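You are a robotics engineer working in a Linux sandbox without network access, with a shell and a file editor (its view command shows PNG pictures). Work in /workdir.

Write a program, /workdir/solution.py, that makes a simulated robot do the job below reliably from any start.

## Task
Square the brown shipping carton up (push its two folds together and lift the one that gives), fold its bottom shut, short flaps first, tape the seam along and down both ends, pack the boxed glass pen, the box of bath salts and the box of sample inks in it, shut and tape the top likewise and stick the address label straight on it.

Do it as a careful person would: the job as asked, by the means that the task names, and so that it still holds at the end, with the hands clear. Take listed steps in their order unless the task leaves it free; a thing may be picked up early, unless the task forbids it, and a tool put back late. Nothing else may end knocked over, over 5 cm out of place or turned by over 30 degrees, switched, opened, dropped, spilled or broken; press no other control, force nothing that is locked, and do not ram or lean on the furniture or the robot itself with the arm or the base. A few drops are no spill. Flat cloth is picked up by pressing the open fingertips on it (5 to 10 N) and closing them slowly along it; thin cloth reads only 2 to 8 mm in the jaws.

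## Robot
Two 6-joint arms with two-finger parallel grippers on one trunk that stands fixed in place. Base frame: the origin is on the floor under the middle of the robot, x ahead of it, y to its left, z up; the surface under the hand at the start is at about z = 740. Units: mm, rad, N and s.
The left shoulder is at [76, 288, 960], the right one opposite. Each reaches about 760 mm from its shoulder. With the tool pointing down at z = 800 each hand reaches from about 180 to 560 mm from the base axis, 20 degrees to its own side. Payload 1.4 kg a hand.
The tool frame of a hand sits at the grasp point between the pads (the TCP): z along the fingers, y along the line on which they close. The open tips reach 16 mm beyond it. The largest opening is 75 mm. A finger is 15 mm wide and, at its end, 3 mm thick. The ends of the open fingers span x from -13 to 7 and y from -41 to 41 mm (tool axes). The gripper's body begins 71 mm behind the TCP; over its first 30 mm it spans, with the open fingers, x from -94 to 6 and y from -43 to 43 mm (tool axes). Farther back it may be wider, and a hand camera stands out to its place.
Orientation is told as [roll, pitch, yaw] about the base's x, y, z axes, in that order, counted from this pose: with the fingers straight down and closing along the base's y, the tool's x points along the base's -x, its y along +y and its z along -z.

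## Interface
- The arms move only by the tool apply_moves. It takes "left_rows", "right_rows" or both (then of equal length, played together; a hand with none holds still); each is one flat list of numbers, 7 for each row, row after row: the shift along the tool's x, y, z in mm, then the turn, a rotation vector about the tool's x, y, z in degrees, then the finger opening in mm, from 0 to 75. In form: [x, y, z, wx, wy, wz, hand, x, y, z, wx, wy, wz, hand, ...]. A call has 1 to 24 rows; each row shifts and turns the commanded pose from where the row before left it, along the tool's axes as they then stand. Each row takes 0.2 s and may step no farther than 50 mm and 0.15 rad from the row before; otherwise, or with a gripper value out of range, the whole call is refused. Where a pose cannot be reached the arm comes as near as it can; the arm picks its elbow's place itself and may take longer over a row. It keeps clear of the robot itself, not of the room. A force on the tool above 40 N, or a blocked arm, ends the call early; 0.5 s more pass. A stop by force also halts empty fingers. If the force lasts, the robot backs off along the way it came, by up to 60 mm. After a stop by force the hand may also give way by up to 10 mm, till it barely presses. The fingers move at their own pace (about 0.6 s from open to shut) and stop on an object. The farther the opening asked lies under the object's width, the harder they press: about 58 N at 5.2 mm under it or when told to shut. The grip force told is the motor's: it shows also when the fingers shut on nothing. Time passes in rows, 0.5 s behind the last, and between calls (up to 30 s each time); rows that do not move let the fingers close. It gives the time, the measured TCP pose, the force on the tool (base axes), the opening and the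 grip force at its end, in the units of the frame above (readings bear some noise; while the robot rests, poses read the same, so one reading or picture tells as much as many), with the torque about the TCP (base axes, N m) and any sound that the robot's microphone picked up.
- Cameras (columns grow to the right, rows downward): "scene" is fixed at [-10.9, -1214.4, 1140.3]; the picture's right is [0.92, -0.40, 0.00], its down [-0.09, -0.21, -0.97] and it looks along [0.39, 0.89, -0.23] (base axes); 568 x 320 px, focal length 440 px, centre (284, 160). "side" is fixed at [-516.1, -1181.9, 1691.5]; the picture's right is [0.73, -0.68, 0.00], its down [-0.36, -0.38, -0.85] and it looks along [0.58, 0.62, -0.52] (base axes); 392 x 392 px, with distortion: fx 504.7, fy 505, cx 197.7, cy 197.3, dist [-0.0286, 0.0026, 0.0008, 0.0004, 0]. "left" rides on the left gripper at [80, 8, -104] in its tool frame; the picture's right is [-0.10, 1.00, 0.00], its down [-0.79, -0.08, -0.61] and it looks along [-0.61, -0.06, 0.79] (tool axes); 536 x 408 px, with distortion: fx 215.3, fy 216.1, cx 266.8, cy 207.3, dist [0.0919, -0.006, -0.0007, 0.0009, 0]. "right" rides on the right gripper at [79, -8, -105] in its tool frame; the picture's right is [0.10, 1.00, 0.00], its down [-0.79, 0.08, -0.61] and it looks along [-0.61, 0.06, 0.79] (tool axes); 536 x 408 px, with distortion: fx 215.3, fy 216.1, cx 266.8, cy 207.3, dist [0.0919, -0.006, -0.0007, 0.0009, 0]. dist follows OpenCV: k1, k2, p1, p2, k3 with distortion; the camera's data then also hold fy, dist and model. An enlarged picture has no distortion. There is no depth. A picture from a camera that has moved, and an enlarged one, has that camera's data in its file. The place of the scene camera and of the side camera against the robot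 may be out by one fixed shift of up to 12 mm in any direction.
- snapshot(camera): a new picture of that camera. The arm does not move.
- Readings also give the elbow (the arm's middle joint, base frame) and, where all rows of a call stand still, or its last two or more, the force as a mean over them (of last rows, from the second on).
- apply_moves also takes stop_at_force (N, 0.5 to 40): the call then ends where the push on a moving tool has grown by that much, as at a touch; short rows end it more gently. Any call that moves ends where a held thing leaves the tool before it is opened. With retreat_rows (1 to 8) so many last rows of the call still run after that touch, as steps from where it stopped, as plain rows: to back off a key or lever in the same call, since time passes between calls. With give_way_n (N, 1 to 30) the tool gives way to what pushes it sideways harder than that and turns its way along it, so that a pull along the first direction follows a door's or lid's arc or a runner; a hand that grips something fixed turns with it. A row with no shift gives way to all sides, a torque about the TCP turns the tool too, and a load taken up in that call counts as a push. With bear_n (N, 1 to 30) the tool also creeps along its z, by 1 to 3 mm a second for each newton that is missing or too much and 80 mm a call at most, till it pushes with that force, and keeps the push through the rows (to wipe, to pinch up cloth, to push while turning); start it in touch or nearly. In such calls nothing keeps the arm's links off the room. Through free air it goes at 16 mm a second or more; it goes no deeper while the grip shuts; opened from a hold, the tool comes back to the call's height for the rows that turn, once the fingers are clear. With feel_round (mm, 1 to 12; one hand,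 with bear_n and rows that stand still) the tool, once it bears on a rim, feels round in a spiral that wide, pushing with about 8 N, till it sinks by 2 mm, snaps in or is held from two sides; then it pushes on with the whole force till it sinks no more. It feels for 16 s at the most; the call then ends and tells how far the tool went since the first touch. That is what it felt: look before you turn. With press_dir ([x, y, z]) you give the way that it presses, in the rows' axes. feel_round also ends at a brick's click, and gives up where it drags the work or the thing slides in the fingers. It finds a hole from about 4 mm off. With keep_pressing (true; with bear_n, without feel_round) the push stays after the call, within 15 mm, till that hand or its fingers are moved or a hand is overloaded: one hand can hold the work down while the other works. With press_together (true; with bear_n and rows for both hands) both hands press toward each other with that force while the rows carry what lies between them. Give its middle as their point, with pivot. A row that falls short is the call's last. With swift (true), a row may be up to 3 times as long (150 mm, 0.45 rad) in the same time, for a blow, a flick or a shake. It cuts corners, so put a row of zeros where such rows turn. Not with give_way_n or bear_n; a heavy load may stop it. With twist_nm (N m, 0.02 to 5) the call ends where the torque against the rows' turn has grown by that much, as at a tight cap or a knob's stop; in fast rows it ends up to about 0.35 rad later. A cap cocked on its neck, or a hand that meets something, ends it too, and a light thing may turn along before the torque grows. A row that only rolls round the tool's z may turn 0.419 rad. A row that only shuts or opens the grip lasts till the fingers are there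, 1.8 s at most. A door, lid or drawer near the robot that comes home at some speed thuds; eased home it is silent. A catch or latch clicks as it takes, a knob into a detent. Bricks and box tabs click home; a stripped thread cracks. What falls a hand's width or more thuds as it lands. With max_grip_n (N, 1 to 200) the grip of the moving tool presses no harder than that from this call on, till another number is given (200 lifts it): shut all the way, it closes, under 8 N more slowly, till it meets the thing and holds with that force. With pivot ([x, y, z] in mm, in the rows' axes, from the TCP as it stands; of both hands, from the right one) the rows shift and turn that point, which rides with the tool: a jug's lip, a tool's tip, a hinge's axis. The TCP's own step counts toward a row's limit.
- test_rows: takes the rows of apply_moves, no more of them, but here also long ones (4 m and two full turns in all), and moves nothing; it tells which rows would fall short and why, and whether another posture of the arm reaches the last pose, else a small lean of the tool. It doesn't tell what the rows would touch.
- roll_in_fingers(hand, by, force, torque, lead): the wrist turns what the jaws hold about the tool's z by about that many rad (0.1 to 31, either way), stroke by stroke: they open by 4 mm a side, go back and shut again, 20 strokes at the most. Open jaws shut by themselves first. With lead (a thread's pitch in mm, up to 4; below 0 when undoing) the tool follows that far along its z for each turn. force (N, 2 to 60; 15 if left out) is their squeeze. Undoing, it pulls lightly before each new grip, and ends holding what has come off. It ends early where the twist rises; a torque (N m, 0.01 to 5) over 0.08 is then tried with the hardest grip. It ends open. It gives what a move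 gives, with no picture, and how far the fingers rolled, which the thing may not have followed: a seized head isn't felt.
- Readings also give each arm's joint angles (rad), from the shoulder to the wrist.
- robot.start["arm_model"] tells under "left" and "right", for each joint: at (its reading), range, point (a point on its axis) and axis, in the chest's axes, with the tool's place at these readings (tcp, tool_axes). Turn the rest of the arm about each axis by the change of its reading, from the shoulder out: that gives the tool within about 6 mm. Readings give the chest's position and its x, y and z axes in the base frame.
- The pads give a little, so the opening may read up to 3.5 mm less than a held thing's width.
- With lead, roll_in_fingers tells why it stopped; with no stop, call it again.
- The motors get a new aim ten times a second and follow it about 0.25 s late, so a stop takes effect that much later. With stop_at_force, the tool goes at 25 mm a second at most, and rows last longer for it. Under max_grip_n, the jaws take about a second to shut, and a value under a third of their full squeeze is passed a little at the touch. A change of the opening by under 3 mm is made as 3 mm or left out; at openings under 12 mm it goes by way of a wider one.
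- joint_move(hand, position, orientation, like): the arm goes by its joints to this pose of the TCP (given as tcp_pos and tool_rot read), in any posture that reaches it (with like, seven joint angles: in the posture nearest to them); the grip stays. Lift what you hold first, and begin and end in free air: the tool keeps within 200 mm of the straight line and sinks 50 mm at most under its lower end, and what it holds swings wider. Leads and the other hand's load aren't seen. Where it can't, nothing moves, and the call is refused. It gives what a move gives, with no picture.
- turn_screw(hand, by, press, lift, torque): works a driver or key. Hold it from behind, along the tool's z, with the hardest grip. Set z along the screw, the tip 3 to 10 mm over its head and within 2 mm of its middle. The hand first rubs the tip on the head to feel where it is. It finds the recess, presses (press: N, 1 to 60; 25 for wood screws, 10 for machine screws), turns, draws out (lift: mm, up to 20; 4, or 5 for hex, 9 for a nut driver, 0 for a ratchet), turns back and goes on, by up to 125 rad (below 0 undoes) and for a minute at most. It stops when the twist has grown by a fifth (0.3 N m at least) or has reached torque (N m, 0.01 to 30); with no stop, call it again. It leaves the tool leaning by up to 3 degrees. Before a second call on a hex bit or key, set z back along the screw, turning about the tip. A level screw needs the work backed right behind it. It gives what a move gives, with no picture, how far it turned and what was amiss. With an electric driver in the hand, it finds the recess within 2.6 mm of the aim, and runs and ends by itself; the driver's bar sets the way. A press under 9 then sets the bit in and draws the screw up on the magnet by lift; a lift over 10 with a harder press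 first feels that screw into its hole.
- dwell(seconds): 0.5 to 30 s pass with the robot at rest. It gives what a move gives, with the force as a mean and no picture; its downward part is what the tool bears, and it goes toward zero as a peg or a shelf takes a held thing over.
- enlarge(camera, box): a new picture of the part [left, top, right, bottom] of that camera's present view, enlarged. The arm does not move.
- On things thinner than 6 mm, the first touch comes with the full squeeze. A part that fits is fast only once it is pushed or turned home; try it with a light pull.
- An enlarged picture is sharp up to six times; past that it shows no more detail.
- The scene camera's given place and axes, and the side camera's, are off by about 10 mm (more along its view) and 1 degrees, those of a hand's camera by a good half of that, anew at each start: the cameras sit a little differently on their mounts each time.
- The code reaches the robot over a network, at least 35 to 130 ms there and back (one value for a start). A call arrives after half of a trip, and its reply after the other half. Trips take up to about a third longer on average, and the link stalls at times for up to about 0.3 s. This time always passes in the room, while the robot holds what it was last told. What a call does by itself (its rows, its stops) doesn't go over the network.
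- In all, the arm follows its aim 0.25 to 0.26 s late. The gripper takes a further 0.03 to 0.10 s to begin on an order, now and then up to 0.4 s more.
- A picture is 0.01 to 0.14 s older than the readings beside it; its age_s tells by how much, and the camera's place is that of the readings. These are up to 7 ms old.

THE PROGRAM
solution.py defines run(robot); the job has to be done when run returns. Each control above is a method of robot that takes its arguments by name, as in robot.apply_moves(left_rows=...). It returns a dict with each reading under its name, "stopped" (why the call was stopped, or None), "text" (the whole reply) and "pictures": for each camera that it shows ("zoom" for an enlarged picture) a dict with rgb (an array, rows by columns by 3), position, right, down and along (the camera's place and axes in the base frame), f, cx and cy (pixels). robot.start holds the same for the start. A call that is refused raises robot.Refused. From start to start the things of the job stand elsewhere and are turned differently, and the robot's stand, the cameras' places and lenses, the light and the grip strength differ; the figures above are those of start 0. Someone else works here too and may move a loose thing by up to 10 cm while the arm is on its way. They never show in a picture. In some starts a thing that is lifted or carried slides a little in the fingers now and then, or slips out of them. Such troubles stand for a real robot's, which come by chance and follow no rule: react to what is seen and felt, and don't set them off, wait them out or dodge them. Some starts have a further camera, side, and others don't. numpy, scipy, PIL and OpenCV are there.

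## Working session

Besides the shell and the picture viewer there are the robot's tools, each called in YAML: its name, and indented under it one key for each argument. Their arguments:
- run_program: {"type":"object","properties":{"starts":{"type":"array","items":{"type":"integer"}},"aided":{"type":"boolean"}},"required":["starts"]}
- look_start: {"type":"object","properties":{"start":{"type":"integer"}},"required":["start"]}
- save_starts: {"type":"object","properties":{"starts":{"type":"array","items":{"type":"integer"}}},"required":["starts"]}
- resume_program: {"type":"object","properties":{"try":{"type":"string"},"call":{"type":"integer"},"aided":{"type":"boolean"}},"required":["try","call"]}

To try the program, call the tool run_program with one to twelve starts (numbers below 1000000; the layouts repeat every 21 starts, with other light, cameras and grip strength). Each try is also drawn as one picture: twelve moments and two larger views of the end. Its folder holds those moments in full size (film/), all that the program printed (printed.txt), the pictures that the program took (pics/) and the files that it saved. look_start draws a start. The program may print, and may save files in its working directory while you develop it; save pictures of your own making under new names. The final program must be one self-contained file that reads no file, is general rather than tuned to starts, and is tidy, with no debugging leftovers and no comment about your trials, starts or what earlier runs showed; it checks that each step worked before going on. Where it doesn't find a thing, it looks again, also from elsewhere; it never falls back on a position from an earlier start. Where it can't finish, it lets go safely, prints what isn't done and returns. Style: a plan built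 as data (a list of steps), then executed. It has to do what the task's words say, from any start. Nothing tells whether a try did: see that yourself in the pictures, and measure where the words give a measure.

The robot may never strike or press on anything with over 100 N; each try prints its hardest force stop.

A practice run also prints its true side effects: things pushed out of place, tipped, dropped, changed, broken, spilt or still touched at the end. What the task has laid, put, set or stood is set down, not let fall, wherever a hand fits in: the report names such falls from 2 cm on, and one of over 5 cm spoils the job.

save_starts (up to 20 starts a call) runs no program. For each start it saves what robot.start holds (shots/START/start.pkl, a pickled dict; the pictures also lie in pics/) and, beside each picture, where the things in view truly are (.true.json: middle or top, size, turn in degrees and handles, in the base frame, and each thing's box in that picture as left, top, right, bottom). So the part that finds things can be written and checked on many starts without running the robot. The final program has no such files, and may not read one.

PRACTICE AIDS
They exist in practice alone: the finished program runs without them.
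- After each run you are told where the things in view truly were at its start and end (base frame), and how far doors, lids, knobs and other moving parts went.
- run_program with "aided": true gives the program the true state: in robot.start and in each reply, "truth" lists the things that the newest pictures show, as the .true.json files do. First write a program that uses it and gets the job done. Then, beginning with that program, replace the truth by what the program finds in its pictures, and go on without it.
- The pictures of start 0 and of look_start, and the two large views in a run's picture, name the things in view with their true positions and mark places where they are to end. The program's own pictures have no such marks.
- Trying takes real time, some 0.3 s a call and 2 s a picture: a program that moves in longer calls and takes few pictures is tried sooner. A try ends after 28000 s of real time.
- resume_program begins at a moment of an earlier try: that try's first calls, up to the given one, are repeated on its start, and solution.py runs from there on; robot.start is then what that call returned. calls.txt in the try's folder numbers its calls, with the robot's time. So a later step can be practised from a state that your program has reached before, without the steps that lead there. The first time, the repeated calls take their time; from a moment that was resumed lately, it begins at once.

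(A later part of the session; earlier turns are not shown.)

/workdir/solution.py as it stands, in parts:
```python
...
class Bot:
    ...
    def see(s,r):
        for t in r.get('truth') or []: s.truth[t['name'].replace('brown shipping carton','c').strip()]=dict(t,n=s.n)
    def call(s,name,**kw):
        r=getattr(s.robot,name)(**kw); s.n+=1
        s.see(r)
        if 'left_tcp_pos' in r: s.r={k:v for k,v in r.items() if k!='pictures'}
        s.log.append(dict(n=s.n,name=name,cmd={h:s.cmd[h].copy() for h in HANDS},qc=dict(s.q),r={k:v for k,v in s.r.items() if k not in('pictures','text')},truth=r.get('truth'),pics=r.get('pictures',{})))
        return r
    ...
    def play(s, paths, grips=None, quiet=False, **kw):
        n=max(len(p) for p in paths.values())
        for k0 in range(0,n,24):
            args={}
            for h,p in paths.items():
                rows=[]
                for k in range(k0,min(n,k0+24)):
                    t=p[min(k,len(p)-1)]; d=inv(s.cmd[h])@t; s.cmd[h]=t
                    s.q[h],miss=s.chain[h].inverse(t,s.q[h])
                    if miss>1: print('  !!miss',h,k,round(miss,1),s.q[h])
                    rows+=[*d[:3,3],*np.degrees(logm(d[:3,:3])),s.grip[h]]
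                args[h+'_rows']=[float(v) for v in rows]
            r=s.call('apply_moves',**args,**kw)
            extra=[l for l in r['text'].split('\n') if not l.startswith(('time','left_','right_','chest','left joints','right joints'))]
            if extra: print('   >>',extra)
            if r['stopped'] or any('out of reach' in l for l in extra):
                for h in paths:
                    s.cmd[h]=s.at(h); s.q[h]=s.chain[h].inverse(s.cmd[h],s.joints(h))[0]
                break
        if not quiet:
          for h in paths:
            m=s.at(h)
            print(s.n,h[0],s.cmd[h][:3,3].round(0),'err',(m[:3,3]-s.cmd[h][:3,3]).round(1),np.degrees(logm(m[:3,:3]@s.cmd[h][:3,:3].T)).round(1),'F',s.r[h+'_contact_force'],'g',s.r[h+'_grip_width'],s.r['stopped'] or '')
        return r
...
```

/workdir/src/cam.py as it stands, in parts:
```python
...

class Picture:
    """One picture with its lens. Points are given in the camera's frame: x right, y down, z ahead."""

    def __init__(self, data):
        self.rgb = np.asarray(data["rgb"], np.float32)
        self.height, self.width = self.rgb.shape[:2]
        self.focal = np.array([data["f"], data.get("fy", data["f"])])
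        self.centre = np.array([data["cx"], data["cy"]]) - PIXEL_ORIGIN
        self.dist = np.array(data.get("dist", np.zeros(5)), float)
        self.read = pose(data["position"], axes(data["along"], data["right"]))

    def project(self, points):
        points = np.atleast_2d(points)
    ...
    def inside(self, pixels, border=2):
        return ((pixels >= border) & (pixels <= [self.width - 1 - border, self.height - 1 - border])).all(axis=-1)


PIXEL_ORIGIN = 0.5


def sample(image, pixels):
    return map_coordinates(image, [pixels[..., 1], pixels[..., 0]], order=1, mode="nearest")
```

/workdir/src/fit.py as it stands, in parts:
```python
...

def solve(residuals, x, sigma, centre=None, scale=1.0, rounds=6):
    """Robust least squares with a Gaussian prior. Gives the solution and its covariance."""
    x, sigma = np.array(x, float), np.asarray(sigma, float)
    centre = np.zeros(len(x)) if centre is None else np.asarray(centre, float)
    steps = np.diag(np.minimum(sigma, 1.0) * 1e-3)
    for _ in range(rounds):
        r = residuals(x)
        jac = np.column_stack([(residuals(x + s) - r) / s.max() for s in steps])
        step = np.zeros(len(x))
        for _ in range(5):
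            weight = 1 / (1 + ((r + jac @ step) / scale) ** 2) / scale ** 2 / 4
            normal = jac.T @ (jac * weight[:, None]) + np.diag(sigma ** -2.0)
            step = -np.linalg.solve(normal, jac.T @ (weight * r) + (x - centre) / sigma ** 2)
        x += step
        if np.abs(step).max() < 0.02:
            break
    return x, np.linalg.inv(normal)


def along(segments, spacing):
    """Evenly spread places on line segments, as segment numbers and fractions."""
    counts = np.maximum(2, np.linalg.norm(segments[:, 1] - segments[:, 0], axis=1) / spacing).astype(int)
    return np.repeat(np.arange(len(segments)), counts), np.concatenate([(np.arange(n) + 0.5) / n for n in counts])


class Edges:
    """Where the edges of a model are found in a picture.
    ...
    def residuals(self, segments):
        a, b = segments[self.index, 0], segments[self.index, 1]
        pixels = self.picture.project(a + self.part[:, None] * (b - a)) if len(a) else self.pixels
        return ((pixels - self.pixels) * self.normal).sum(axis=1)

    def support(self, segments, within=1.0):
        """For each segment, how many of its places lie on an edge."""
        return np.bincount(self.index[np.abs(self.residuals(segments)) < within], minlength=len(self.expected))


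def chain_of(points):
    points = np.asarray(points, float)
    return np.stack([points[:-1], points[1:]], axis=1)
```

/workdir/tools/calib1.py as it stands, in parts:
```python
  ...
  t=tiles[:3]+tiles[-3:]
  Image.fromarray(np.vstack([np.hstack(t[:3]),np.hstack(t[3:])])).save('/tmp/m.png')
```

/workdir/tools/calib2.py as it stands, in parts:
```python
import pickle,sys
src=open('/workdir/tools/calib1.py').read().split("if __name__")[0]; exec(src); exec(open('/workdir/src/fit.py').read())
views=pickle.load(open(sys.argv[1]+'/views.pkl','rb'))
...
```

```bash
cd /workdir; cat > src/kin.py <<'E'
import cv2
import numpy as np
from scipy.ndimage import gaussian_filter1d, map_coordinates
from scipy.spatial.transform import Rotation

# ----------------------------------------------------------------------------------------------------------------------
# Geometry
# ----------------------------------------------------------------------------------------------------------------------

TABLE = 740.0
DOWN = np.diag([-1.0, 1.0, -1.0])
X, Y, Z = np.eye(3)


class Trouble(Exception):
    """A step cannot be done, or did not work."""


def unit(v):
    v = np.asarray(v, float)
    return v / np.linalg.norm(v)


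def skew(w):
    return np.array([[0, -w[2], w[1]], [w[2], 0, -w[0]], [-w[1], w[0], 0]])


def expm(w):
    angle = np.sqrt(w @ w)
    if angle < 1e-12:
        return np.eye(3)
    k = skew(w / angle)
    return np.eye(3) + np.sin(angle) * k + (1 - np.cos(angle)) * (k @ k)


def logm(r):
    w = np.array([r[2, 1] - r[1, 2], r[0, 2] - r[2, 0], r[1, 0] - r[0, 1]]) / 2
    sine, cosine = np.sqrt(w @ w), (r[0, 0] + r[1, 1] + r[2, 2] - 1) / 2
    if cosine < -0.99:
        return Rotation.from_matrix(r).as_rotvec()
    return w * (np.arctan2(sine, cosine) / sine if sine > 1e-9 else 1.0)


def rot(axis, degrees):
    return expm(unit(axis) * np.radians(degrees))


def pose(p=(0, 0, 0), r=np.eye(3)):
    t = np.eye(4)
    t[:3, :3], t[:3, 3] = r, p
    return t


def inv(t):
    return pose(-t[:3, :3].T @ t[:3, 3], t[:3, :3].T)


def apply(t, points):
    return np.asarray(points, float) @ t[:3, :3].T + t[:3, 3]


def axes(z, x):
    """The rotation whose z axis is z and whose x axis is as near to x as it can be."""
    z = unit(z)
    x = unit(np.asarray(x, float) - z * np.dot(x, z))
    return np.column_stack([x, np.cross(z, x), z])


def twist(v):
    """The pose for three shifts in mm and a rotation vector in degrees."""
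    return pose(v[:3], expm(np.radians(v[3:6])))


def turn(point, axis, degrees):
    """The motion about an axis through a point."""
    r = rot(axis, degrees)
    return pose(np.asarray(point, float) - r @ point, r)


def shifted(t, by):
    return pose(t[:3, 3] + by, t[:3, :3])


def flat(x, y, yaw, z=TABLE):
    return pose([x, y, z], rot(Z, yaw))


def heading(v):
    return np.degrees(np.arctan2(v[1], v[0]))


def wrap(degrees, period=360):
    return (degrees + period / 2) % period - period / 2


def blend(a, b, s):
    return pose(a[:3, 3] + s * (b[:3, 3] - a[:3, 3]), a[:3, :3] @ expm(s * logm(a[:3, :3].T @ b[:3, :3])))


def gap(a, b):
    """Distance in mm and angle in degrees between two poses."""
    return np.linalg.norm(a[:3, 3] - b[:3, 3]), np.degrees(np.linalg.norm(logm(a[:3, :3].T @ b[:3, :3])))


def line(poses, step=25.0, degrees=6.0):
    """Poses in small steps along the straight lines through the given ones, without the first."""
    result = []
    for a, b in zip(poses, poses[1:]):
        distance, angle = gap(a, b)
        n = int(max(1, np.ceil(distance / step), np.ceil(angle / degrees)))
        result += [blend(a, b, (k + 1) / n) for k in range(n)]
    return result


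class Box:
    """A box about the origin of a frame."""

    def __init__(self, frame, low, high):
        low, high = np.array(low, float), np.array(high, float)
        self.frame, self.half = frame @ pose((low + high) / 2), (high - low) / 2

    def distance(self, points):
        d = np.abs((points - self.frame[:3, 3]) @ self.frame[:3, :3]) - self.half
        return np.sqrt((np.maximum(d, 0) ** 2).sum(axis=-1)) + np.minimum(d.max(axis=-1), 0)

    def balls(self, radius):
        """Balls that fill the box, as rows of x, y, z and radius."""
        radius = min(radius, max(self.half.min(), 8.0))
        spans = [np.linspace(-1, 1, int(np.ceil(h / radius))) * (h - radius) if h > radius else [0.0] for h in self.half]
        centres = np.stack(np.meshgrid(*spans), axis=-1).reshape(-1, 3)
        return np.column_stack([apply(self.frame, centres), np.full(len(centres), radius * 1.15)])


def moved(t, balls):
    return np.column_stack([apply(t, balls[:, :3]), balls[:, 3]])


class Chain:
    """The kinematics of a six-joint arm, in the base frame."""

    def __init__(self, q0, points, spins, tool, low, high):
        self.q0, self.points, self.spins, self.tool, self.low, self.high = q0, points, spins, tool, low, high
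        self.k1 = np.array([skew(a) for a in spins])
        self.k2 = self.k1 @ self.k1

    def motions(self, qs):
        """For rows of joint angles, how each link has moved from the model's posture."""
        d = (np.atleast_2d(qs) - self.q0)[..., None, None]
        r = np.eye(3) + np.sin(d) * self.k1 + (1 - np.cos(d)) * self.k2
        t = np.zeros(r.shape[:2] + (4, 4))
        t[..., :3, :3], t[..., 3, 3] = r, 1
        t[..., :3, 3] = self.points - (r @ self.points[..., None])[..., 0]
        for j in range(1, 6):
            t[:, j] = t[:, j - 1] @ t[:, j]
        return t

    def forward(self, q):
        return self.motions(q)[0, 5] @ self.tool

    def jacobians(self, qs):
        links = self.motions(qs)
        tools = links[:, 5] @ self.tool
        x, y, z = np.moveaxis((links[..., :3, :3] @ self.spins[..., None])[..., 0], -1, 0)
        reach = tools[:, None, :3, 3] - (links[..., :3, :3] @ self.points[..., None])[..., 0] - links[..., :3, 3]
        u, v, w = np.moveaxis(reach, -1, 0)
        return tools, np.stack([y * w - z * v, z * u - x * w, x * v - y * u, x, y, z], axis=1)

    def inverse(self, goals, seeds, rounds=40):
        """For each goal the joint angles near its seed that come nearest to it, and their miss in mm."""
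        goals = np.reshape(goals, (-1, 4, 4))
        qs = np.clip(np.broadcast_to(seeds, (len(goals), 6)), self.low, self.high)
        miss, busy = np.zeros(len(goals)), np.arange(len(goals))
        weight = np.array([1, 1, 1, 200, 200, 200.0])
        for _ in range(rounds):
            tools, jac = self.jacobians(qs[busy])
            spin = Rotation.from_matrix(goals[busy, :3, :3] @ tools[:, :3, :3].transpose(0, 2, 1)).as_rotvec()
            error = weight * np.hstack([goals[busy, :3, 3] - tools[:, :3, 3], spin])
            miss[busy] = np.linalg.norm(error, axis=1)
            back = (jac * weight[:, None]).transpose(0, 2, 1)
            step = np.linalg.solve(back @ back.transpose(0, 2, 1) + 25 * np.eye(6), back @ error[..., None])[..., 0]
            step *= np.minimum(1, 0.5 / (np.abs(step).max(axis=1, keepdims=True) + 1e-12))
            new = np.clip(qs[busy] + step, self.low, self.high)
            going = (np.abs(new - qs[busy]).max(axis=1) > 1e-4) & (miss[busy] > 0.05)
            qs[busy] = new
            busy = busy[going]
            if not len(busy):
                break
        return qs, miss
E
python3 - <<'E'
s=open('/workdir/src/cam.py').read()
s=s[s.index('class Picture'):]
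s=s.replace('- PIXEL_ORIGIN','- 0.5').replace('PIXEL_ORIGIN = 0.5\n\n\n','')
s=s.replace('''        self.read = pose(data["position"], axes(data["along"], data["right"]))
''','''        self.read = pose(data["position"], axes(data["along"], data["right"]))
        self.frame = self.read
''')
open('/workdir/src/cam.py','w').write('''# ----------------------------------------------------------------------------------------------------------------------
# Pictures, and fitting models to them
# ----------------------------------------------------------------------------------------------------------------------

'''+s)
s=open('/workdir/src/fit.py').read()
open('/workdir/src/fit.py','w').write(s[s.index('def solve'):])
E
cat > src/arm.py <<'E'
# ----------------------------------------------------------------------------------------------------------------------
# The arms
# ----------------------------------------------------------------------------------------------------------------------

HANDS = ("left", "right")
JOINTS = [0, 1, 3, 4, 5, 6]
STIFFNESS = np.array([80.0, 80, 80, 10, 10, 10])                  # N m per rad
FRICTION = np.radians([0.18, 0.65, 0.4, 0.25, 0.45, 0.35])        # how far a moving joint trails its aim
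PLAY = np.radians([0.11, 0.045, 0.05, 0.04, 0.03, 0.07])          # how far a link trails its motor
SAG = np.radians([0, 0.045, 0, 0.3, 0.3, 0.3])                    # rad per N m
LINK_MASSES = np.array([1.4, 1.0, 0.45, 0.4, 0.9])
ERROR_SPREAD = np.r_[[2.0] * 6, 5, 5, 4, 0.4, 0.4, 0.7, 0.7, 0.7, 0.3, 0.3, 0.3]   # joints, base, camera mount
FINGER = np.array([[-37.7, 0, -30], [-25.4, 0, -10], [-12.3, 0, 8], [-4, 0, 16], [6.2, 0.9, 16], [6.6, 2.7, 8],
                   [6, 6.7, -12], [6.6, 11, -24], [6.6, 16.1, -36], [5.9, 22, -48]])
FINGER_BASES = (np.array([[6.1, 22.6, -56], [6, 24.2, -70], [-25, 24.4, -70]]),
                np.array([[7.9, 22.8, -56], [6.4, 24, -62], [-25, 24, -62]]))
FINGER_BALLS = np.array([[3, 1.5, 12, 4], [-3, 1.5, 12, 4], [1, 2.5, 3, 5], [-10, 2.5, 3, 5], [0, 4, -10, 6],
                         [-18, 4, -10, 6], [-2, 7, -26, 8], [-26, 6, -26, 8], [-6, 11, -42, 12], [-36, 10, -44, 12],
                         [-6, 12, -60, 12], [-32, 12, -60, 12], [-58, 12, -60, 12], [-82, 12, -62, 12]])
PALM_BALLS = np.array([[x, y, -86, 18] for x in (-78, -44, -10) for y in (-27, 0, 27)]
                      + [[-44, 0, -120, 36], [20, 0, -112, 9], [45, 0, -110, 9], [84, 0, -108, 22]])
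TIP = np.array([1.0, 0, 16])


def read_pose(reply, name):
    return pose(reply[name + "_tcp_pos"], Rotation.from_euler("xyz", reply[name + "_tool_rot"]).as_matrix() @ DOWN)


class Arm:
    """One arm. Its angles are those of its links; the motors read them with the errors found by calibration."""

    def __init__(self, name, start):
        self.name, self.side = name, 1 if name == "left" else -1
        model, chest = start["arm_model"][name], pose(start["chest position"], np.array(start["chest axes"]).T)
        tool = np.array(model["tool_axes"])
        low, high = np.array(model["range"])[JOINTS].T
        self.motors = Chain(np.array(model["at"])[JOINTS], apply(chest, np.array(model["point"])[JOINTS]),
                            np.array([chest[:3, :3] @ unit(model["axis"][j]) for j in JOINTS]),
                            chest @ pose(model["tcp"], axes(tool[2], tool[0])), low, high)
        self.mount = pose([79.2, 7.7 * self.side, -104.5], axes([-0.61, -0.06 * self.side, 0.79], [-0.1 * self.side, 1, 0]))
        self.grip, self.held = 75.0, np.zeros((0, 4))
        self.way, self.lead, self.push = np.zeros(6), np.zeros(6), np.zeros(6)
        self.errors = np.zeros(len(ERROR_SPREAD))
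        self.read(start)
        self.calibrate(self.errors)
        self.resume()

    def read(self, reply):
        self.reading = read_pose(reply, self.name)
        self.angles = np.array(reply[self.name + "_joint angles"])[JOINTS]
        self.force = np.array(reply[self.name + "_contact_force"])
        self.width = reply[self.name + "_grip_width"]

    def resume(self):
        """Takes the place where the arm stands as its aim."""
        self.sent, self.goal = self.reading, self.q
        self.way, self.lead, self.push = np.zeros(6), np.zeros(6), np.zeros(6)

    def base(self, errors):
        foot = pose(self.motors.points[0])
        return foot @ twist(np.r_[errors[6:11], 0]) @ inv(foot)

    def calibrate(self, errors):
        if hasattr(self, "goal"):
            self.goal = self.goal + np.radians(errors[:6] - self.errors[:6])
        self.errors, m, base = errors, self.motors, self.base(errors)
        offset, margin = np.radians(errors[:6]), np.array([0.1, 0.1, 0.08, 0.05, 0.05, 0.06])
        self.chain = Chain(m.q0, apply(base, m.points), m.spins @ base[:3, :3].T, base @ m.tool,
                           np.maximum(m.low + offset + margin, [-9, -9, 0.5, -9, -9, -9]), m.high + offset - margin)
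        self.camera = self.mount @ twist(errors[11:])
        p = self.chain.points
        crook = p[2] + 60 * unit(unit(p[2] - p[1]) + np.cross(unit(p[3] - p[2]), self.chain.spins[2]))
        links = [(1, p[1] + s * (p[2] - p[1]), 42) for s in (0, 0.25, 0.5, 0.75, 1)]
        links += [(2, crook + s * (p[3] - crook), 38) for s in np.linspace(0, 1, 6)]
        links += [(3, (p[3] + p[4]) / 2, 36), (3, p[4], 36), (4, p[5] + 30 * unit(p[3] - p[5]), 36)]
        self.link_of = np.array([j for j, _, _ in links])
        self.link_balls = np.array([[*centre, radius] for _, centre, radius in links])

    def sag(self, q):
        """How far gravity bends each joint beyond its motor."""
        m = self.motors
        links = m.motions(q)[0]
        p = (links[:, :3, :3] @ m.points[..., None])[..., 0] + links[:, :3, 3]
        spins = (links[:, :3, :3] @ m.spins[..., None])[..., 0]
        middles = np.vstack([(p[1:4] + p[2:5]) / 2, p[5], apply(links[5] @ m.tool, [-30, 0, -90])])
        masses = np.triu(np.ones((6, 5)), -1) * LINK_MASSES
        moment = masses @ middles - masses.sum(axis=1, keepdims=True) * p
        return SAG * 9.81e-3 * (moment[:, 0] * spins[:, 1] - moment[:, 1] * spins[:, 0])

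    @property
    def bent(self):
        """The links' angles, but for the calibrated offsets."""
        return self.angles + self.sag(self.angles) - PLAY * self.way

    @property
    def q(self):
        return self.bent + np.radians(self.errors[:6])

    @property
    def tool(self):
        return self.chain.forward(self.q)

    @property
    def target(self):
        return self.chain.forward(self.goal)

    def aim(self, q):
        """The pose to command so that the links come to these angles."""
        motor = q - np.radians(self.errors[:6])
        motor = motor - self.sag(motor) + (FRICTION + PLAY) * self.way + self.lead + self.push
        return self.motors.forward(np.clip(motor, self.motors.low + 0.01, self.motors.high - 0.01))

    def bend_for(self, q, force, at=TIP):
        """How far the joints' aims must lie ahead for a point of the tool to push with this force."""
        tool, jac = (a[0] for a in self.chain.jacobians(q))
        return jac.T @ np.r_[force, np.cross(tool[:3, :3] @ at, force)] * 1e-3 / STIFFNESS

    def hand_balls(self, grip=None):
        finger = FINGER_BALLS + [0, (self.grip if grip is None else grip) / 2, 0, 0]
        return np.vstack([PALM_BALLS, finger, finger * [1, -1, 1, 1]])

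    def balls(self, qs, grip=None):
        """Centres and radii of the balls that fill the arm, the hand and what it holds, for rows of angles."""
        links = self.chain.motions(qs)
        hand = moved(self.chain.tool, np.vstack([self.hand_balls(grip), self.held]))
        frames = links[:, self.link_of]
        arm = (frames[..., :3, :3] @ self.link_balls[:, :3, None])[..., 0] + frames[..., :3, 3]
        tool = hand[:, :3] @ links[:, 5, :3, :3].transpose(0, 2, 1) + links[:, 5, None, :3, 3]
        return np.concatenate([arm, tool], axis=1), np.r_[self.link_balls[:, 3], hand[:, 3]]

    def finger_outline(self, opening):
        """The outline of both fingers as the hand's camera sees it, in the tool's frame, dark on its right."""
        outlines = []
        for base, side in zip(FINGER_BASES, (self.side, -self.side)):
            points = (np.vstack([FINGER, base]) + [0, opening / 2, 0]) * [1, side, 1]
            outlines.append(points if side > 0 else points[::-1])
        return outlines

    def find_mount(self, picture):
        """Finds where the camera sits on the hand from the outline of the open fingers."""
        outline = apply(inv(self.mount), np.vstack([chain_of(o) for o in self.finger_outline(self.width)]))
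        darkness = -np.log(picture.rgb.mean(axis=2) + 15)
        index, part = along(outline, 6)
        way = outline[index, 1] - outline[index, 0]
        points = outline[index, 0] + part[:, None] * way
        normal = (picture.project(points + 0.01 * way) - picture.project(points))[:, ::-1] * [-1, 1]
        normal *= 3 / np.linalg.norm(normal, axis=1, keepdims=True)
        shifts = np.mgrid[-14:14.1:1, -14:14.1:1, -21:21.1:1.5].reshape(3, -1).T
        pixels = picture.project((points - shifts[:, None]).reshape(-1, 3)).reshape(len(shifts), -1, 2)
        soft = cv2.GaussianBlur(darkness, (0, 0), 1)
        contrast = np.clip(sample(soft, pixels + normal) - sample(soft, pixels - normal), -0.5, 0.5).mean(axis=1)
        x = np.r_[shifts[contrast.argmax()], 0, 0, 0]
        for search, scale in ((4, 0.8), (3, 0.5), (2, 0.3)):
            edges = Edges(picture, darkness, apply(inv(twist(x)), outline), search, 0.05, spacing=3)
            x, _ = solve(lambda x: edges.residuals(apply(inv(twist(x)), outline)), x, [6, 6, 8, 0.35, 0.35, 0.35], scale=scale)
        share = edges.support(apply(inv(twist(x)), outline)).sum() / edges.expected.sum()
        if share > 0.7:
            self.mount = self.mount @ twist(x)
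            self.calibrate(self.errors)
        return share > 0.7

    def own_mask(self, picture):
        """The pixels of the hand's camera that show the hand itself."""
        mask = np.zeros((picture.height, picture.width), np.uint8)
        corners = np.array([[x, y, z] for x in (8, -94) for y in (-46, 46) for z in (-60, -104)])
        for points in self.finger_outline(self.width) + [corners]:
            pixels = picture.project(apply(inv(self.camera), points))
            cv2.fillConvexPoly(mask, cv2.convexHull(pixels.round().astype(np.int32)), 1)
        return cv2.dilate(mask, np.ones((9, 9), np.uint8)) > 0

    def reach(self, goals, seed=None):
        """Joint angles for poses, and which of them are reached."""
        qs, miss = self.chain.inverse(goals, self.goal if seed is None else seed)
        return qs, miss < 0.5

    def postures(self, goals):
        """Like reach, but tries the usual postures as seeds, wherever the arm stands."""
        goals = np.reshape(goals, (-1, 4, 4))
        wrists = goals[:, :3, 3] - 170 * goals[:, :3, 2] - 44 * goals[:, :3, 0] - self.chain.points[0]
        seeds = np.tile([0, 0.4, 1.5, 0.8, 1.57, 0], (len(goals), 1))
        seeds[:, 0] = -self.side * np.arctan2(wrists[:, 1], wrists[:, 0])
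        qs, good = self.reach(goals, seeds)
        for roll in (-1.6, 1.6):
            if not good.all():
                again = np.flatnonzero(~good)
                qs[again], good[again] = self.reach(goals[again], seeds[again] + [0, 0, 0, 0, 0, roll])
        return qs, good

    def follow(self, poses, seed=None):
        """Joint angles along a row of poses, or None where the arm cannot follow it."""
        q, path = self.goal if seed is None else seed, []
        for goal in poses:
            (new,), (miss,) = self.chain.inverse(goal, q)
            if miss > 1.5 or np.abs(new - q).max() > 0.7:
                return None
            q = new
            path.append(q)
        return np.array(path)
E
cat > src/rig.py <<'E'
# ----------------------------------------------------------------------------------------------------------------------
# Moving and looking
# ----------------------------------------------------------------------------------------------------------------------

TRUNK = [Box(pose(), [-200, -400, 800], [118, 400, 896]), Box(pose(), [-110, -45, 800], [-10, 45, 1800])]


def joint_line(a, b, step=0.04):
    return np.linspace(a, b, 2 + int(np.abs(b - a).max() / step))[1:]


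class Rig:
    """Both arms, their cameras and the things that they must keep clear of."""

    def __init__(self, robot):
        self.robot = robot
        self.left, self.right = self.arms = [Arm(name, robot.start) for name in HANDS]
        self.obstacles = {}
        self.random = np.random.default_rng(0)

    def other(self, arm):
        return self.right if arm is self.left else self.left

    def call(self, name, **arguments):
        reply = getattr(self.robot, name)(**arguments)
        if "left_tcp_pos" in reply:
            for arm in self.arms:
                arm.read(reply)
        return reply

    def look(self, arm, at=None, span=None):
        """A picture of the hand's camera, or one enlarged to so many mm around a point."""
        if at is None:
            picture = Picture(self.call("snapshot", camera=arm.name)["pictures"][arm.name])
        else:
            seen = apply(inv(arm.tool @ arm.camera), at)
            (u, v), half = arm.lens.project(seen)[0], np.clip(arm.lens.focal[0] * span / 2 / seen[2], 34, 200)
            u, v = np.clip(u, 1.3 * half, arm.lens.width - 1.3 * half), np.clip(v, half, arm.lens.height - half)
            box = [int(k) for k in (u - 1.3 * half, v - half, u + 1.3 * half, v + half)]
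            picture = Picture(self.call("enlarge", camera=arm.name, box=box)["pictures"]["zoom"])
        picture.arm, picture.bent, picture.tool = arm, arm.bent, arm.tool
        picture.frame, picture.own = picture.tool @ arm.camera, arm.own_mask(picture)
        other = self.other(arm)
        centres, radii = other.balls(other.q)
        picture.blockers = np.column_stack([centres[0], radii])
        return picture

    def play(self, paths, pushes=None, **options):
        """Moves arms through rows of joint angles, together. Tells whether they went all the way."""
        count, pushes = max(len(path) for path in paths.values()), pushes or {}
        rows = {arm: [] for arm in paths}
        for k in range(count):
            aims = {}
            for arm, path in paths.items():
                q = path[min(k, len(path) - 1)]
                arm.way = np.where(np.abs(q - arm.goal) > 1e-3, np.sign(q - arm.goal), arm.way)
                if arm in pushes:
                    arm.push = pushes[arm][min(k, len(pushes[arm]) - 1)]
                arm.goal, aims[arm] = q, arm.aim(q)
            parts = 1 + int(max(max(np.divide(gap(arm.sent, aims[arm]), (49, 8.4))) for arm in paths))
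            for arm in paths:
                start = arm.sent
                for part in range(parts):
                    aim = blend(start, aims[arm], (part + 1) / parts)
                    step, arm.sent = inv(arm.sent) @ aim, aim
                    rows[arm].append([*step[:3, 3], *np.degrees(logm(step[:3, :3])), arm.grip])
        total = len(next(iter(rows.values())))
        for first in range(0, total, 24):
            batch = {arm.name + "_rows": np.ravel(rows[arm][first:first + 24]).tolist() for arm in paths}
            reply = self.call("apply_moves", **batch, **options)
            if reply["stopped"] or "out of reach" in reply["text"]:
                for arm in paths:
                    arm.resume()
                return False
        return True

    def settle(self, *arms, within=1.2, at=TIP, rounds=4):
        """Corrects the aims until the tools have come to where they are wanted."""
        for _ in range(rounds):
            off = [arm for arm in arms if np.linalg.norm(apply(arm.tool, at) - apply(arm.target, at)) > within
                   or gap(arm.tool, arm.target)[1] > 0.7 * within]
            if not off:
                return
            for arm in off:
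                error = arm.goal - arm.q
                error[np.abs(error) < 1e-3] = 0
                arm.lead = np.clip(arm.lead + 0.9 * error, -0.35, 0.35)
                arm.way = np.where(error != 0, np.sign(error), arm.way)
            self.play({arm: [arm.goal] for arm in off})

    def fingers(self, openings, **options):
        for arm, opening in openings.items():
            arm.grip = float(opening)
        return self.play({arm: [arm.goal] * 4 for arm in openings}, **options)

    def straight(self, goals, step=25.0, degrees=6.0, **options):
        """Moves tools along straight lines, each to a pose or through a list of poses."""
        paths = {}
        for arm, poses in goals.items():
            paths[arm] = arm.follow(line([arm.target] + list(np.reshape(poses, (-1, 4, 4))), step, degrees))
            if paths[arm] is None:
                raise Trouble(f"the {arm.name} arm cannot follow its way")
        return self.play(paths, **options)

    def clearance(self, arm, qs, ignore=(), grip=None, other=None):
        """For rows of joint angles, how near the arm and its load come to anything.

        The other arm counts where it stands, or at the given angles; ignore names obstacles, "table" or "arm"."""
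        centres, radii = arm.balls(qs, grip)
        room = np.full(len(centres), 200.0)
        if "table" not in ignore:
            room = np.minimum(room, (centres[..., 2] - radii - TABLE).min(axis=1))
        for box in TRUNK:
            room = np.minimum(room, (box.distance(centres[:, 4:]) - radii[4:]).min(axis=1))
        shoulder = np.linalg.norm(centres[:, 14:, None] - centres[:, None, :4], axis=-1) - radii[14:, None] - radii[:4]
        room = np.minimum(room, shoulder.min(axis=(1, 2)))
        for name, boxes in self.obstacles.items():
            if name not in ignore:
                for box in boxes:
                    room = np.minimum(room, (box.distance(centres) - radii).min(axis=1))
        if "arm" not in ignore:
            partner = self.other(arm)
            theirs, their_radii = partner.balls(partner.goal if other is None else other)
            squares = ((centres ** 2).sum(-1)[:, :, None] + (theirs ** 2).sum(-1)[:, None]
                       - 2 * centres @ theirs.transpose(0, 2, 1))
            apart = np.sqrt(np.maximum(squares, 0)) - radii[:, None] - their_radii
            room = np.minimum(room, apart.min(axis=(1, 2)) - 8)
        return room

    def route(self, arm, goal, ignore=(), margin=22.0):
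        """A way through free air from where the arm stands to these joint angles, or None."""
        start = arm.goal
        ends = np.array([start, goal])
        near_ends = np.minimum(self.clearance(arm, ends, ignore) - 2, margin)
        weight = np.array([1.0, 1, 0.8, 0.5, 0.4, 0.25])

        def free(a, b):
            qs = joint_line(a, b)
            away = np.abs((qs[:, None] - ends) * weight).sum(axis=2)
            return (self.clearance(arm, qs, ignore) >= np.minimum(margin, (near_ends + 40 * away).min(axis=1))).all()

        def grow(tree, towards, reach):
            nodes, parents = tree
            k = np.argmin((((np.array(nodes) - towards) * weight) ** 2).sum(axis=1))
            distance = np.linalg.norm((towards - nodes[k]) * weight)
            new = nodes[k] + (towards - nodes[k]) * min(1, reach / max(distance, 1e-9))
            if not free(nodes[k], new):
                return None
            nodes.append(new)
            parents.append(k)
            return new

        def branch(tree):
            k, nodes = len(tree[0]) - 1, []
            while k >= 0:
                nodes.append(tree[0][k])
                k = tree[1][k]
            return nodes

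        way = [start, goal] if free(start, goal) else None
        trees = [([start], [-1]), ([goal], [-1])]
        for n in range(1500):
            if way:
                break
            towards = blend_angles(start, goal, self.random.random()) + self.random.normal(0, 0.25 + n / 1200, 6) / np.sqrt(weight)
            new = grow(trees[n % 2], np.clip(towards, arm.chain.low, arm.chain.high), self.random.uniform(0.08, 0.5))
            if new is not None and grow(trees[1 - n % 2], new, 9) is not None:
                way = branch(trees[0])[::-1] + branch(trees[1])[1:]
        if not way:
            return None
        if len(way) > 2:
            way = [start] + [q for a, b in zip(way, way[1:]) for q in joint_line(a, b, 0.2)]
            for _ in range(40):
                i, j = np.sort(self.random.integers(0, len(way), 2))
                if j > i + 1 and free(way[i], way[j]):
                    way = way[:i + 1] + list(joint_line(way[i], way[j], 0.2)) + way[j + 1:]
        return np.array([q for a, b in zip(way, way[1:]) for q in joint_line(a, b, 0.02)])

    def travel(self, arm, goal, ignore=(), pace=1.0):
        """Takes the arm through free air to a pose or to joint angles."""
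        if np.ndim(goal) == 2:
            (q,), (good,) = arm.reach(goal)
            if not good:
                (q,), (good,) = arm.postures(goal)
            if not good:
                raise Trouble(f"a pose is out of the {arm.name} arm's reach")
            goal = q
        for _ in range(3):
            way = self.route(arm, goal, ignore)
            if way is None:
                break
            tools = arm.chain.motions(np.vstack([arm.goal, way]))[:, 5] @ arm.chain.tool
            lengths = [max(np.divide(gap(a, b), (38, 6.8))) for a, b in zip(tools, tools[1:])]
            lengths = np.maximum(lengths, np.abs(np.diff(np.vstack([arm.goal, way]), axis=0)).max(axis=1) / 0.16) / pace
            marks = np.r_[0, np.cumsum(lengths)]
            stops = np.linspace(0, marks[-1], 2 + int(marks[-1]))[1:]
            rows = np.column_stack([np.interp(stops, marks, column) for column in np.vstack([arm.goal, way]).T])
            arm.push = np.zeros(6)
            if self.play({arm: rows}):
                return
        raise Trouble(f"the {arm.name} arm finds no free way")


def blend_angles(a, b, s):
    return a + s * (b - a)
E
mkdir -p dev; cat > dev/harness.py <<'E'
# ---- development harness (never part of the final program) ----
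import pickle, os, sys, time, traceback, io
np.set_printoptions(suppress=True, linewidth=220, precision=1)
class _P(pickle.Pickler):
    def persistent_id(self, o):
        if isinstance(o, type) and globals().get(o.__name__) is o and o.__module__ == __name__: return ('cls', o.__name__)
        if isinstance(o, Tap): return ('tap', '')
    def reducer_override(self, o):
        c = type(o)
        if globals().get(c.__name__) is c and c.__module__ == __name__ and not isinstance(o, BaseException):
            d = dict(o.__dict__)
            if c is Picture:
                d = {k: v for k, v in d.items() if not k.startswith('_')}; d['rgb'] = d['rgb'].astype(np.uint8)
            return object.__new__, (c,), d
        return NotImplemented
class _U(pickle.Unpickler):
    def persistent_load(self, p): return globals()[p[1]] if p[0] == 'cls' else globals().get('TAP')
def _fix(self, d):
    self.__dict__.update(d); self.rgb = self.rgb.astype(np.float32)
Picture.__setstate__ = _fix
def dump(o, f):
    with open(f, 'wb') as h: _P(h).dump(o)
def load(f):
    with open(f, 'rb') as h: return _U(h).load()
SHORT = lambda n: n.replace('brown shipping carton', 'c').replace(' flap', '').replace('box of ', '').replace('boxed glass ', '').replace(' ', '_')
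class Tap:
    def __init__(s, robot):
        s.robot = robot; s.start = robot.start; s.Refused = robot.Refused; s.n = 0; s.truth = {}; s.log = []; s.see(robot.start); s.verbose = True
    def see(s, r):
        for t in r.get('truth') or []: s.truth[SHORT(t['name'])] = dict(t, n=s.n)
    def __getattr__(s, name):
        def f(**kw):
            r = getattr(s.robot, name)(**kw); s.n += 1; s.see(r)
            extra = [l for l in r['text'].split('\n') if not l.startswith(('time', 'left_', 'right_', 'chest', 'left joints', 'right joints', 'taken')) and 'of its own' not in l]
            if extra or r['stopped']: print('  >>', s.n, r['stopped'] or '', [e[:200] for e in extra])
            s.log.append(dict(n=s.n, name=name, r={k: v for k, v in r.items() if k not in ('pictures', 'text')}))
            return r
        return f
def hinges():
    t = TAP.truth; g = lambda k: ('%4.0f' % t[k]['now'] + ('' if t[k]['n'] == TAP.n else '?')) if k in t else '   -'
    c = t.get('c', {})
    return 'walls' + g('c_right_wall') + g('c_back_wall') + g('c_left_wall') + ' bot(l,r,f,b)' + ''.join(g(f'c_{k}_bottom') for k in ('left', 'right', 'front', 'back')) + ' top' + ''.join(g(f'c_{k}_top') for k in ('left', 'right', 'front', 'back')) + f" c{c.get('centre')} yaw {c.get('yaw')} tilt {c.get('tilt')}" + ('' if c.get('n') == TAP.n else '?')
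def show(*arms, tag=''):
    for a in arms:
        print(TAP.n, tag, a.name[0], 'tip', apply(a.tool, TIP), 'err', apply(a.tool, TIP) - apply(a.target, TIP), 'dq', np.degrees(a.q - a.goal), 'F', a.force, 'w', a.width)
def scene(name, cam='scene', at=None, span=500):
    p = Picture(TAP.start['pictures'][cam]) if cam in TAP.start.get('pictures', {}) else TAP.cams[cam]
    if at is None: d = TAP.snapshot(camera=cam)['pictures'][cam]
    else:
        c = apply(inv(p.read), at); u, v = p.project(c)[0]; hh = min(p.focal[0] * span / 2 / c[2], p.height / 2); hw = min(hh * p.width / p.height, p.width / 2)
        u = np.clip(u, hw, p.width - hw); v = np.clip(v, hh, p.height - hh)
        d = TAP.enlarge(camera=cam, box=[int(u - hw), int(v - hh), int(u + hw), int(v + hh)])['pictures']['zoom']
    cv2.imwrite(f'v{TAP.n:04d}_{name}.png', d['rgb'][..., ::-1])
def checkpoint(job, name):
    dump(dict(job=job, n=TAP.n, truth=TAP.truth, cams=TAP.cams), f'ck_{TAP.n:04d}_{name}.pkl'); print('CHECKPOINT', TAP.n, name)
def begin(robot, resume=None):
    global TAP
    TAP = Tap(robot)
    if resume:
        import glob
        d = load(sorted(glob.glob('/workdir/runs/' + resume))[-1]); TAP.n = d['n']; TAP.truth = d['truth']; TAP.cams = d['cams']; TAP.see(robot.start)
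        return d['job']
    TAP.cams = {c: Picture(p) for c, p in robot.start['pictures'].items()}
def draw(im, pic, segs, col, scale=1):
    for a, b in segs:
        P = np.linspace(a, b, 10); P = P[P[:, 2] > 10]
        if len(P) > 1: cv2.polylines(im, [(((pic.project(P) + .5) * scale - .5) * 16).round().astype(np.int32)], False, col, 1, cv2.LINE_AA, 4)
def sheet(tiles, cols, out='/tmp/m.png'):
    h = max(t.shape[0] for t in tiles); w = max(t.shape[1] for t in tiles)
    M = np.zeros((h * ((len(tiles) + cols - 1) // cols), w * cols, 3), np.uint8)
    for k, t in enumerate(tiles): M[k // cols * h:k // cols * h + t.shape[0], k % cols * w:k % cols * w + t.shape[1]] = t
    cv2.imwrite(out, M[..., ::-1])
E
cat > tools/lib.py <<'E'
import pickle,sys,glob,json,os
for _f in open('/workdir/src/ORDER').read().split(): exec(compile(open('/workdir/src/'+_f).read(),_f,'exec'))
exec(open('/workdir/dev/harness.py').read())
class FakeRobot:
    class Refused(Exception): pass
    def __init__(s,n): s.start=pickle.load(open(f'/workdir/shots/{n}/start.pkl','rb'))
def truth_of(n):
    return {SHORT(t['name']):t for f in glob.glob(f'/workdir/shots/{n}/pics/*.true.json') for t in json.load(open(f))['things']}
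E
echo "kin.py cam.py fit.py arm.py rig.py" > src/ORDER
cat > build.sh <<'E'
#!/bin/bash
# build.sh [extra files...]: sources + harness + extras -> solution.py ; no extras = final program
cd /workdir
python3 - "$@" <<'P'
import sys
parts=[open('src/'+f).read().strip('\n') for f in open('src/ORDER').read().split()]
if len(sys.argv)>1: parts+=[open(f).read().strip('\n') for f in ['dev/harness.py']+sys.argv[1:]]
s='\n\n\n'.join(parts)+'\n'
compile(s,'solution.py','exec'); open('solution.py','w').write(s)
P
E
chmod +x build.sh
cat > /tmp/t.py <<'E'
exec(open('/workdir/tools/lib.py').read())
for s in range(20):
    R=FakeRobot(s); rig=Rig(R)
    for a in rig.arms:
        m0=a.mount.copy(); t=time.time(); ok=a.find_mount(Picture(R.start['pictures'][a.name])); d=inv(m0)@a.mount
        print(s,a.name,ok,d[:3,3],np.degrees(logm(d[:3,:3])),round(time.time()-t,2),end=' | ')
    print()
a=rig.right; print(np.degrees(a.sag(a.q)), a.link_balls, rig.clearance(a,a.q))
t=time.time(); print(a.postures(pose([400,-100,800],DOWN)),time.time()-t)
E
python3 /tmp/t.py
```

```text
0 left True [-4.3  7.5  1.5] [-0.2  0.   0.2] 0.27 | 0 right True [-3.5  4.7  8.7] [-0.1 -0.1  0.2] 0.18 | 
1 left True [-2.2  4.2 -1.7] [-0.2  0.1  0.2] 0.18 | 1 right True [-6.9 -4.8 -6.9] [ 0.2 -0.1 -0. ] 0.19 | 
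2 left True [ -0.5  -0.8 -12.9] [0.  0.1 0.1] 0.19 | 2 right True [-1.2  0.2  3.8] [-0.3  0.   0.2] 0.18 | 
3 left True [ 2.9 -0.1 -6.4] [ 0.  -0.3 -0.1] 0.18 | 3 right True [7.6 2.  4.7] [0.1 0.1 0.2] 0.18 | 
4 left True [0.3 1.2 7.5] [ 0.5 -0.1  0.5] 0.17 | 4 right True [-3.7  4.5  5.1] [-0.6 -0.1 -0.1] 0.18 | 
5 left True [-1.1  0.2 -4.1] [-0.2  0.1  0.3] 0.17 | 5 right True [-2.5 -1.2  4.4] [0.1 0.3 0.6] 0.17 | 
6 left True [ -3.    0.2 -11.2] [-0.1 -0.1  0.1] 0.18 | 6 right True [-3.4  0.5  3.9] [ 0.2 -0.2 -0.2] 0.18 | 
7 left True [-3.1 -2.9 -8.4] [0.2 0.1 0.4] 0.18 | 7 right True [ 9.5  1.7 -2.7] [-0.6 -0.1 -0.4] 0.17 | 
8 left True [2.7 4.3 7.7] [-0.3 -0.  -0.2] 0.17 | 8 right True [-5.  -0.1  4.7] [ 0.3 -0.4 -0.7] 0.17 | 
9 left True [-7.4 -1.  -9.6] [-0.1 -0.   0.2] 0.17 | 9 right True [-0.4 -1.9  2.1] [ 0.2  0.1 -0. ] 0.17 | 
10 left False [0. 0. 0.] [0. 0. 0.] 0.17 | 10 right True [ 0.   3.3 -0.2] [ 0.  -0.  -0.3] 0.17 | 
11 left True [ 1.8 -1.7 -1.6] [-0.  -0.1 -0.2] 0.17 | 11 right True [4.5 0.9 1.6] [-0.1 -0.1 -0.2] 0.17 | 
12 left True [ 3.1  3.7 -1.1] [ 0.1 -0.3 -0.4] 0.17 | 12 right True [-2.6  4.3  1.3] [0.  0.1 0.3] 0.17 | 
13 left True [  2.8   2.7 -11.2] [0.4 0.1 0.3] 0.17 | 13 right True [ 4.7 -2.4 -5.1] [-0.4 -0.2 -0.8] 0.17 | 
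14 left True [-5.7  1.7 -2.9] [ 0.2 -0.1  0.3] 0.17 | 14 right True [ 1.3 -1.3  4.1] [0.1 0.1 0.2] 0.17 | 
15 left True [-5.5 -2.2  9.2] [0.3 0.3 0.3] 0.17 | 15 right True [1.5 2.2 4.1] [ 0.1 -0.1 -0.3] 0.17 | 
16 left True [-0.5  3.3 -0.5] [-0.1 -0.  -0. ] 0.17 | 16 right True [-4.  -5.1 -3.4] [ 0.2 -0.2 -0.4] 0.17 | 
17 left True [ 1.   5.4 16.5] [ 0.1 -0.  -0.4] 0.17 | 17 right True [-3.9 -0.6 13.1] [-0.2 -0.1 -0. ] 0.17 | 
18 left True [-0.1 -4.2 -0.1] [ 0.2 -0.1  0.1] 0.17 | 18 right True [0.7 0.8 9. ] [ 0.2 -0.2 -0.1] 0.18 | 
19 left True [-4.6  5.1 -3.7] [-0.1 -0.2 -0.2] 0.18 | 19 right True [ 0.6  3.6 -5.2] [-0.3  0.1  0.1] 0.17 | 
[ 0.   0.3  0.  -0.   0.   0. ] [[  79.7 -296.8  959.9   42. ]
 [  83.9 -296.1 1025.8   42. ]
 [  88.1 -295.5 1091.7   42. ]
 [  92.3 -294.8 1157.5   42. ]
 [  96.5 -294.2 1223.4   42. ]
 [ 101.7 -293.4 1283.2   38. ]
 [ 150.2 -285.8 1265.7   38. ]
 [ 198.7 -278.3 1248.2   38. ]
 [ 247.2 -270.7 1230.7   38. ]
 [ 295.7 -263.2 1213.2   38. ]
 [ 344.2 -255.6 1195.7   38. ]
 [ 363.8 -252.6 1158.8   36. ]
 [ 383.4 -249.5 1121.8   36. ]
 [ 344.4 -255.6 1116.4   36. ]] [73.4]
(array([[0.5, 0.8, 1.5, 0.9, 1.6, 0.5]]), array([ True])) 0.0009748935699462891
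```

```bash
cd /workdir
cat > /tmp/t.py <<'E'
exec(open('/workdir/tools/lib.py').read())
T=[]
for s in range(20):
    R=FakeRobot(s); th=truth_of(s)
    xs,ys=np.meshgrid(np.arange(950,50,-3.),np.arange(550,-800,-3.),indexing='ij')
    P=np.stack([xs,ys,np.full_like(xs,742)],-1).reshape(-1,3)
    ps=[Picture(R.start['pictures'][c]) for c in ('scene','side') if c in R.start['pictures']]
    ps.sort(key=lambda p:unit(np.array([450,-100,740])-p.read[:3,3])[2])
    im=np.zeros(xs.shape+(3,),np.uint8)
    for p in ps[::-1]:
        u=p.project(apply(inv(p.read),P)); ok=p.inside(u).reshape(xs.shape); u=u.reshape(*xs.shape,2).astype(np.float32)
        w=cv2.remap(p.rgb.astype(np.uint8),u[...,0],u[...,1],cv2.INTER_LINEAR); im[ok]=w[ok]
    for x in range(100,950,100): cv2.line(im,(0,(950-x)//3),(8,(950-x)//3),(255,255,0))
    for y in (300,0,-300): cv2.circle(im,((550-y)//3,(950-60)//3),4,(255,0,0),-1)
    cv2.putText(im,str(s),(10,25),0,.9,(0,255,255),2); T.append(im)
sheet(T,4)
E
python3 /tmp/t.py
```

```text
(no output)
```

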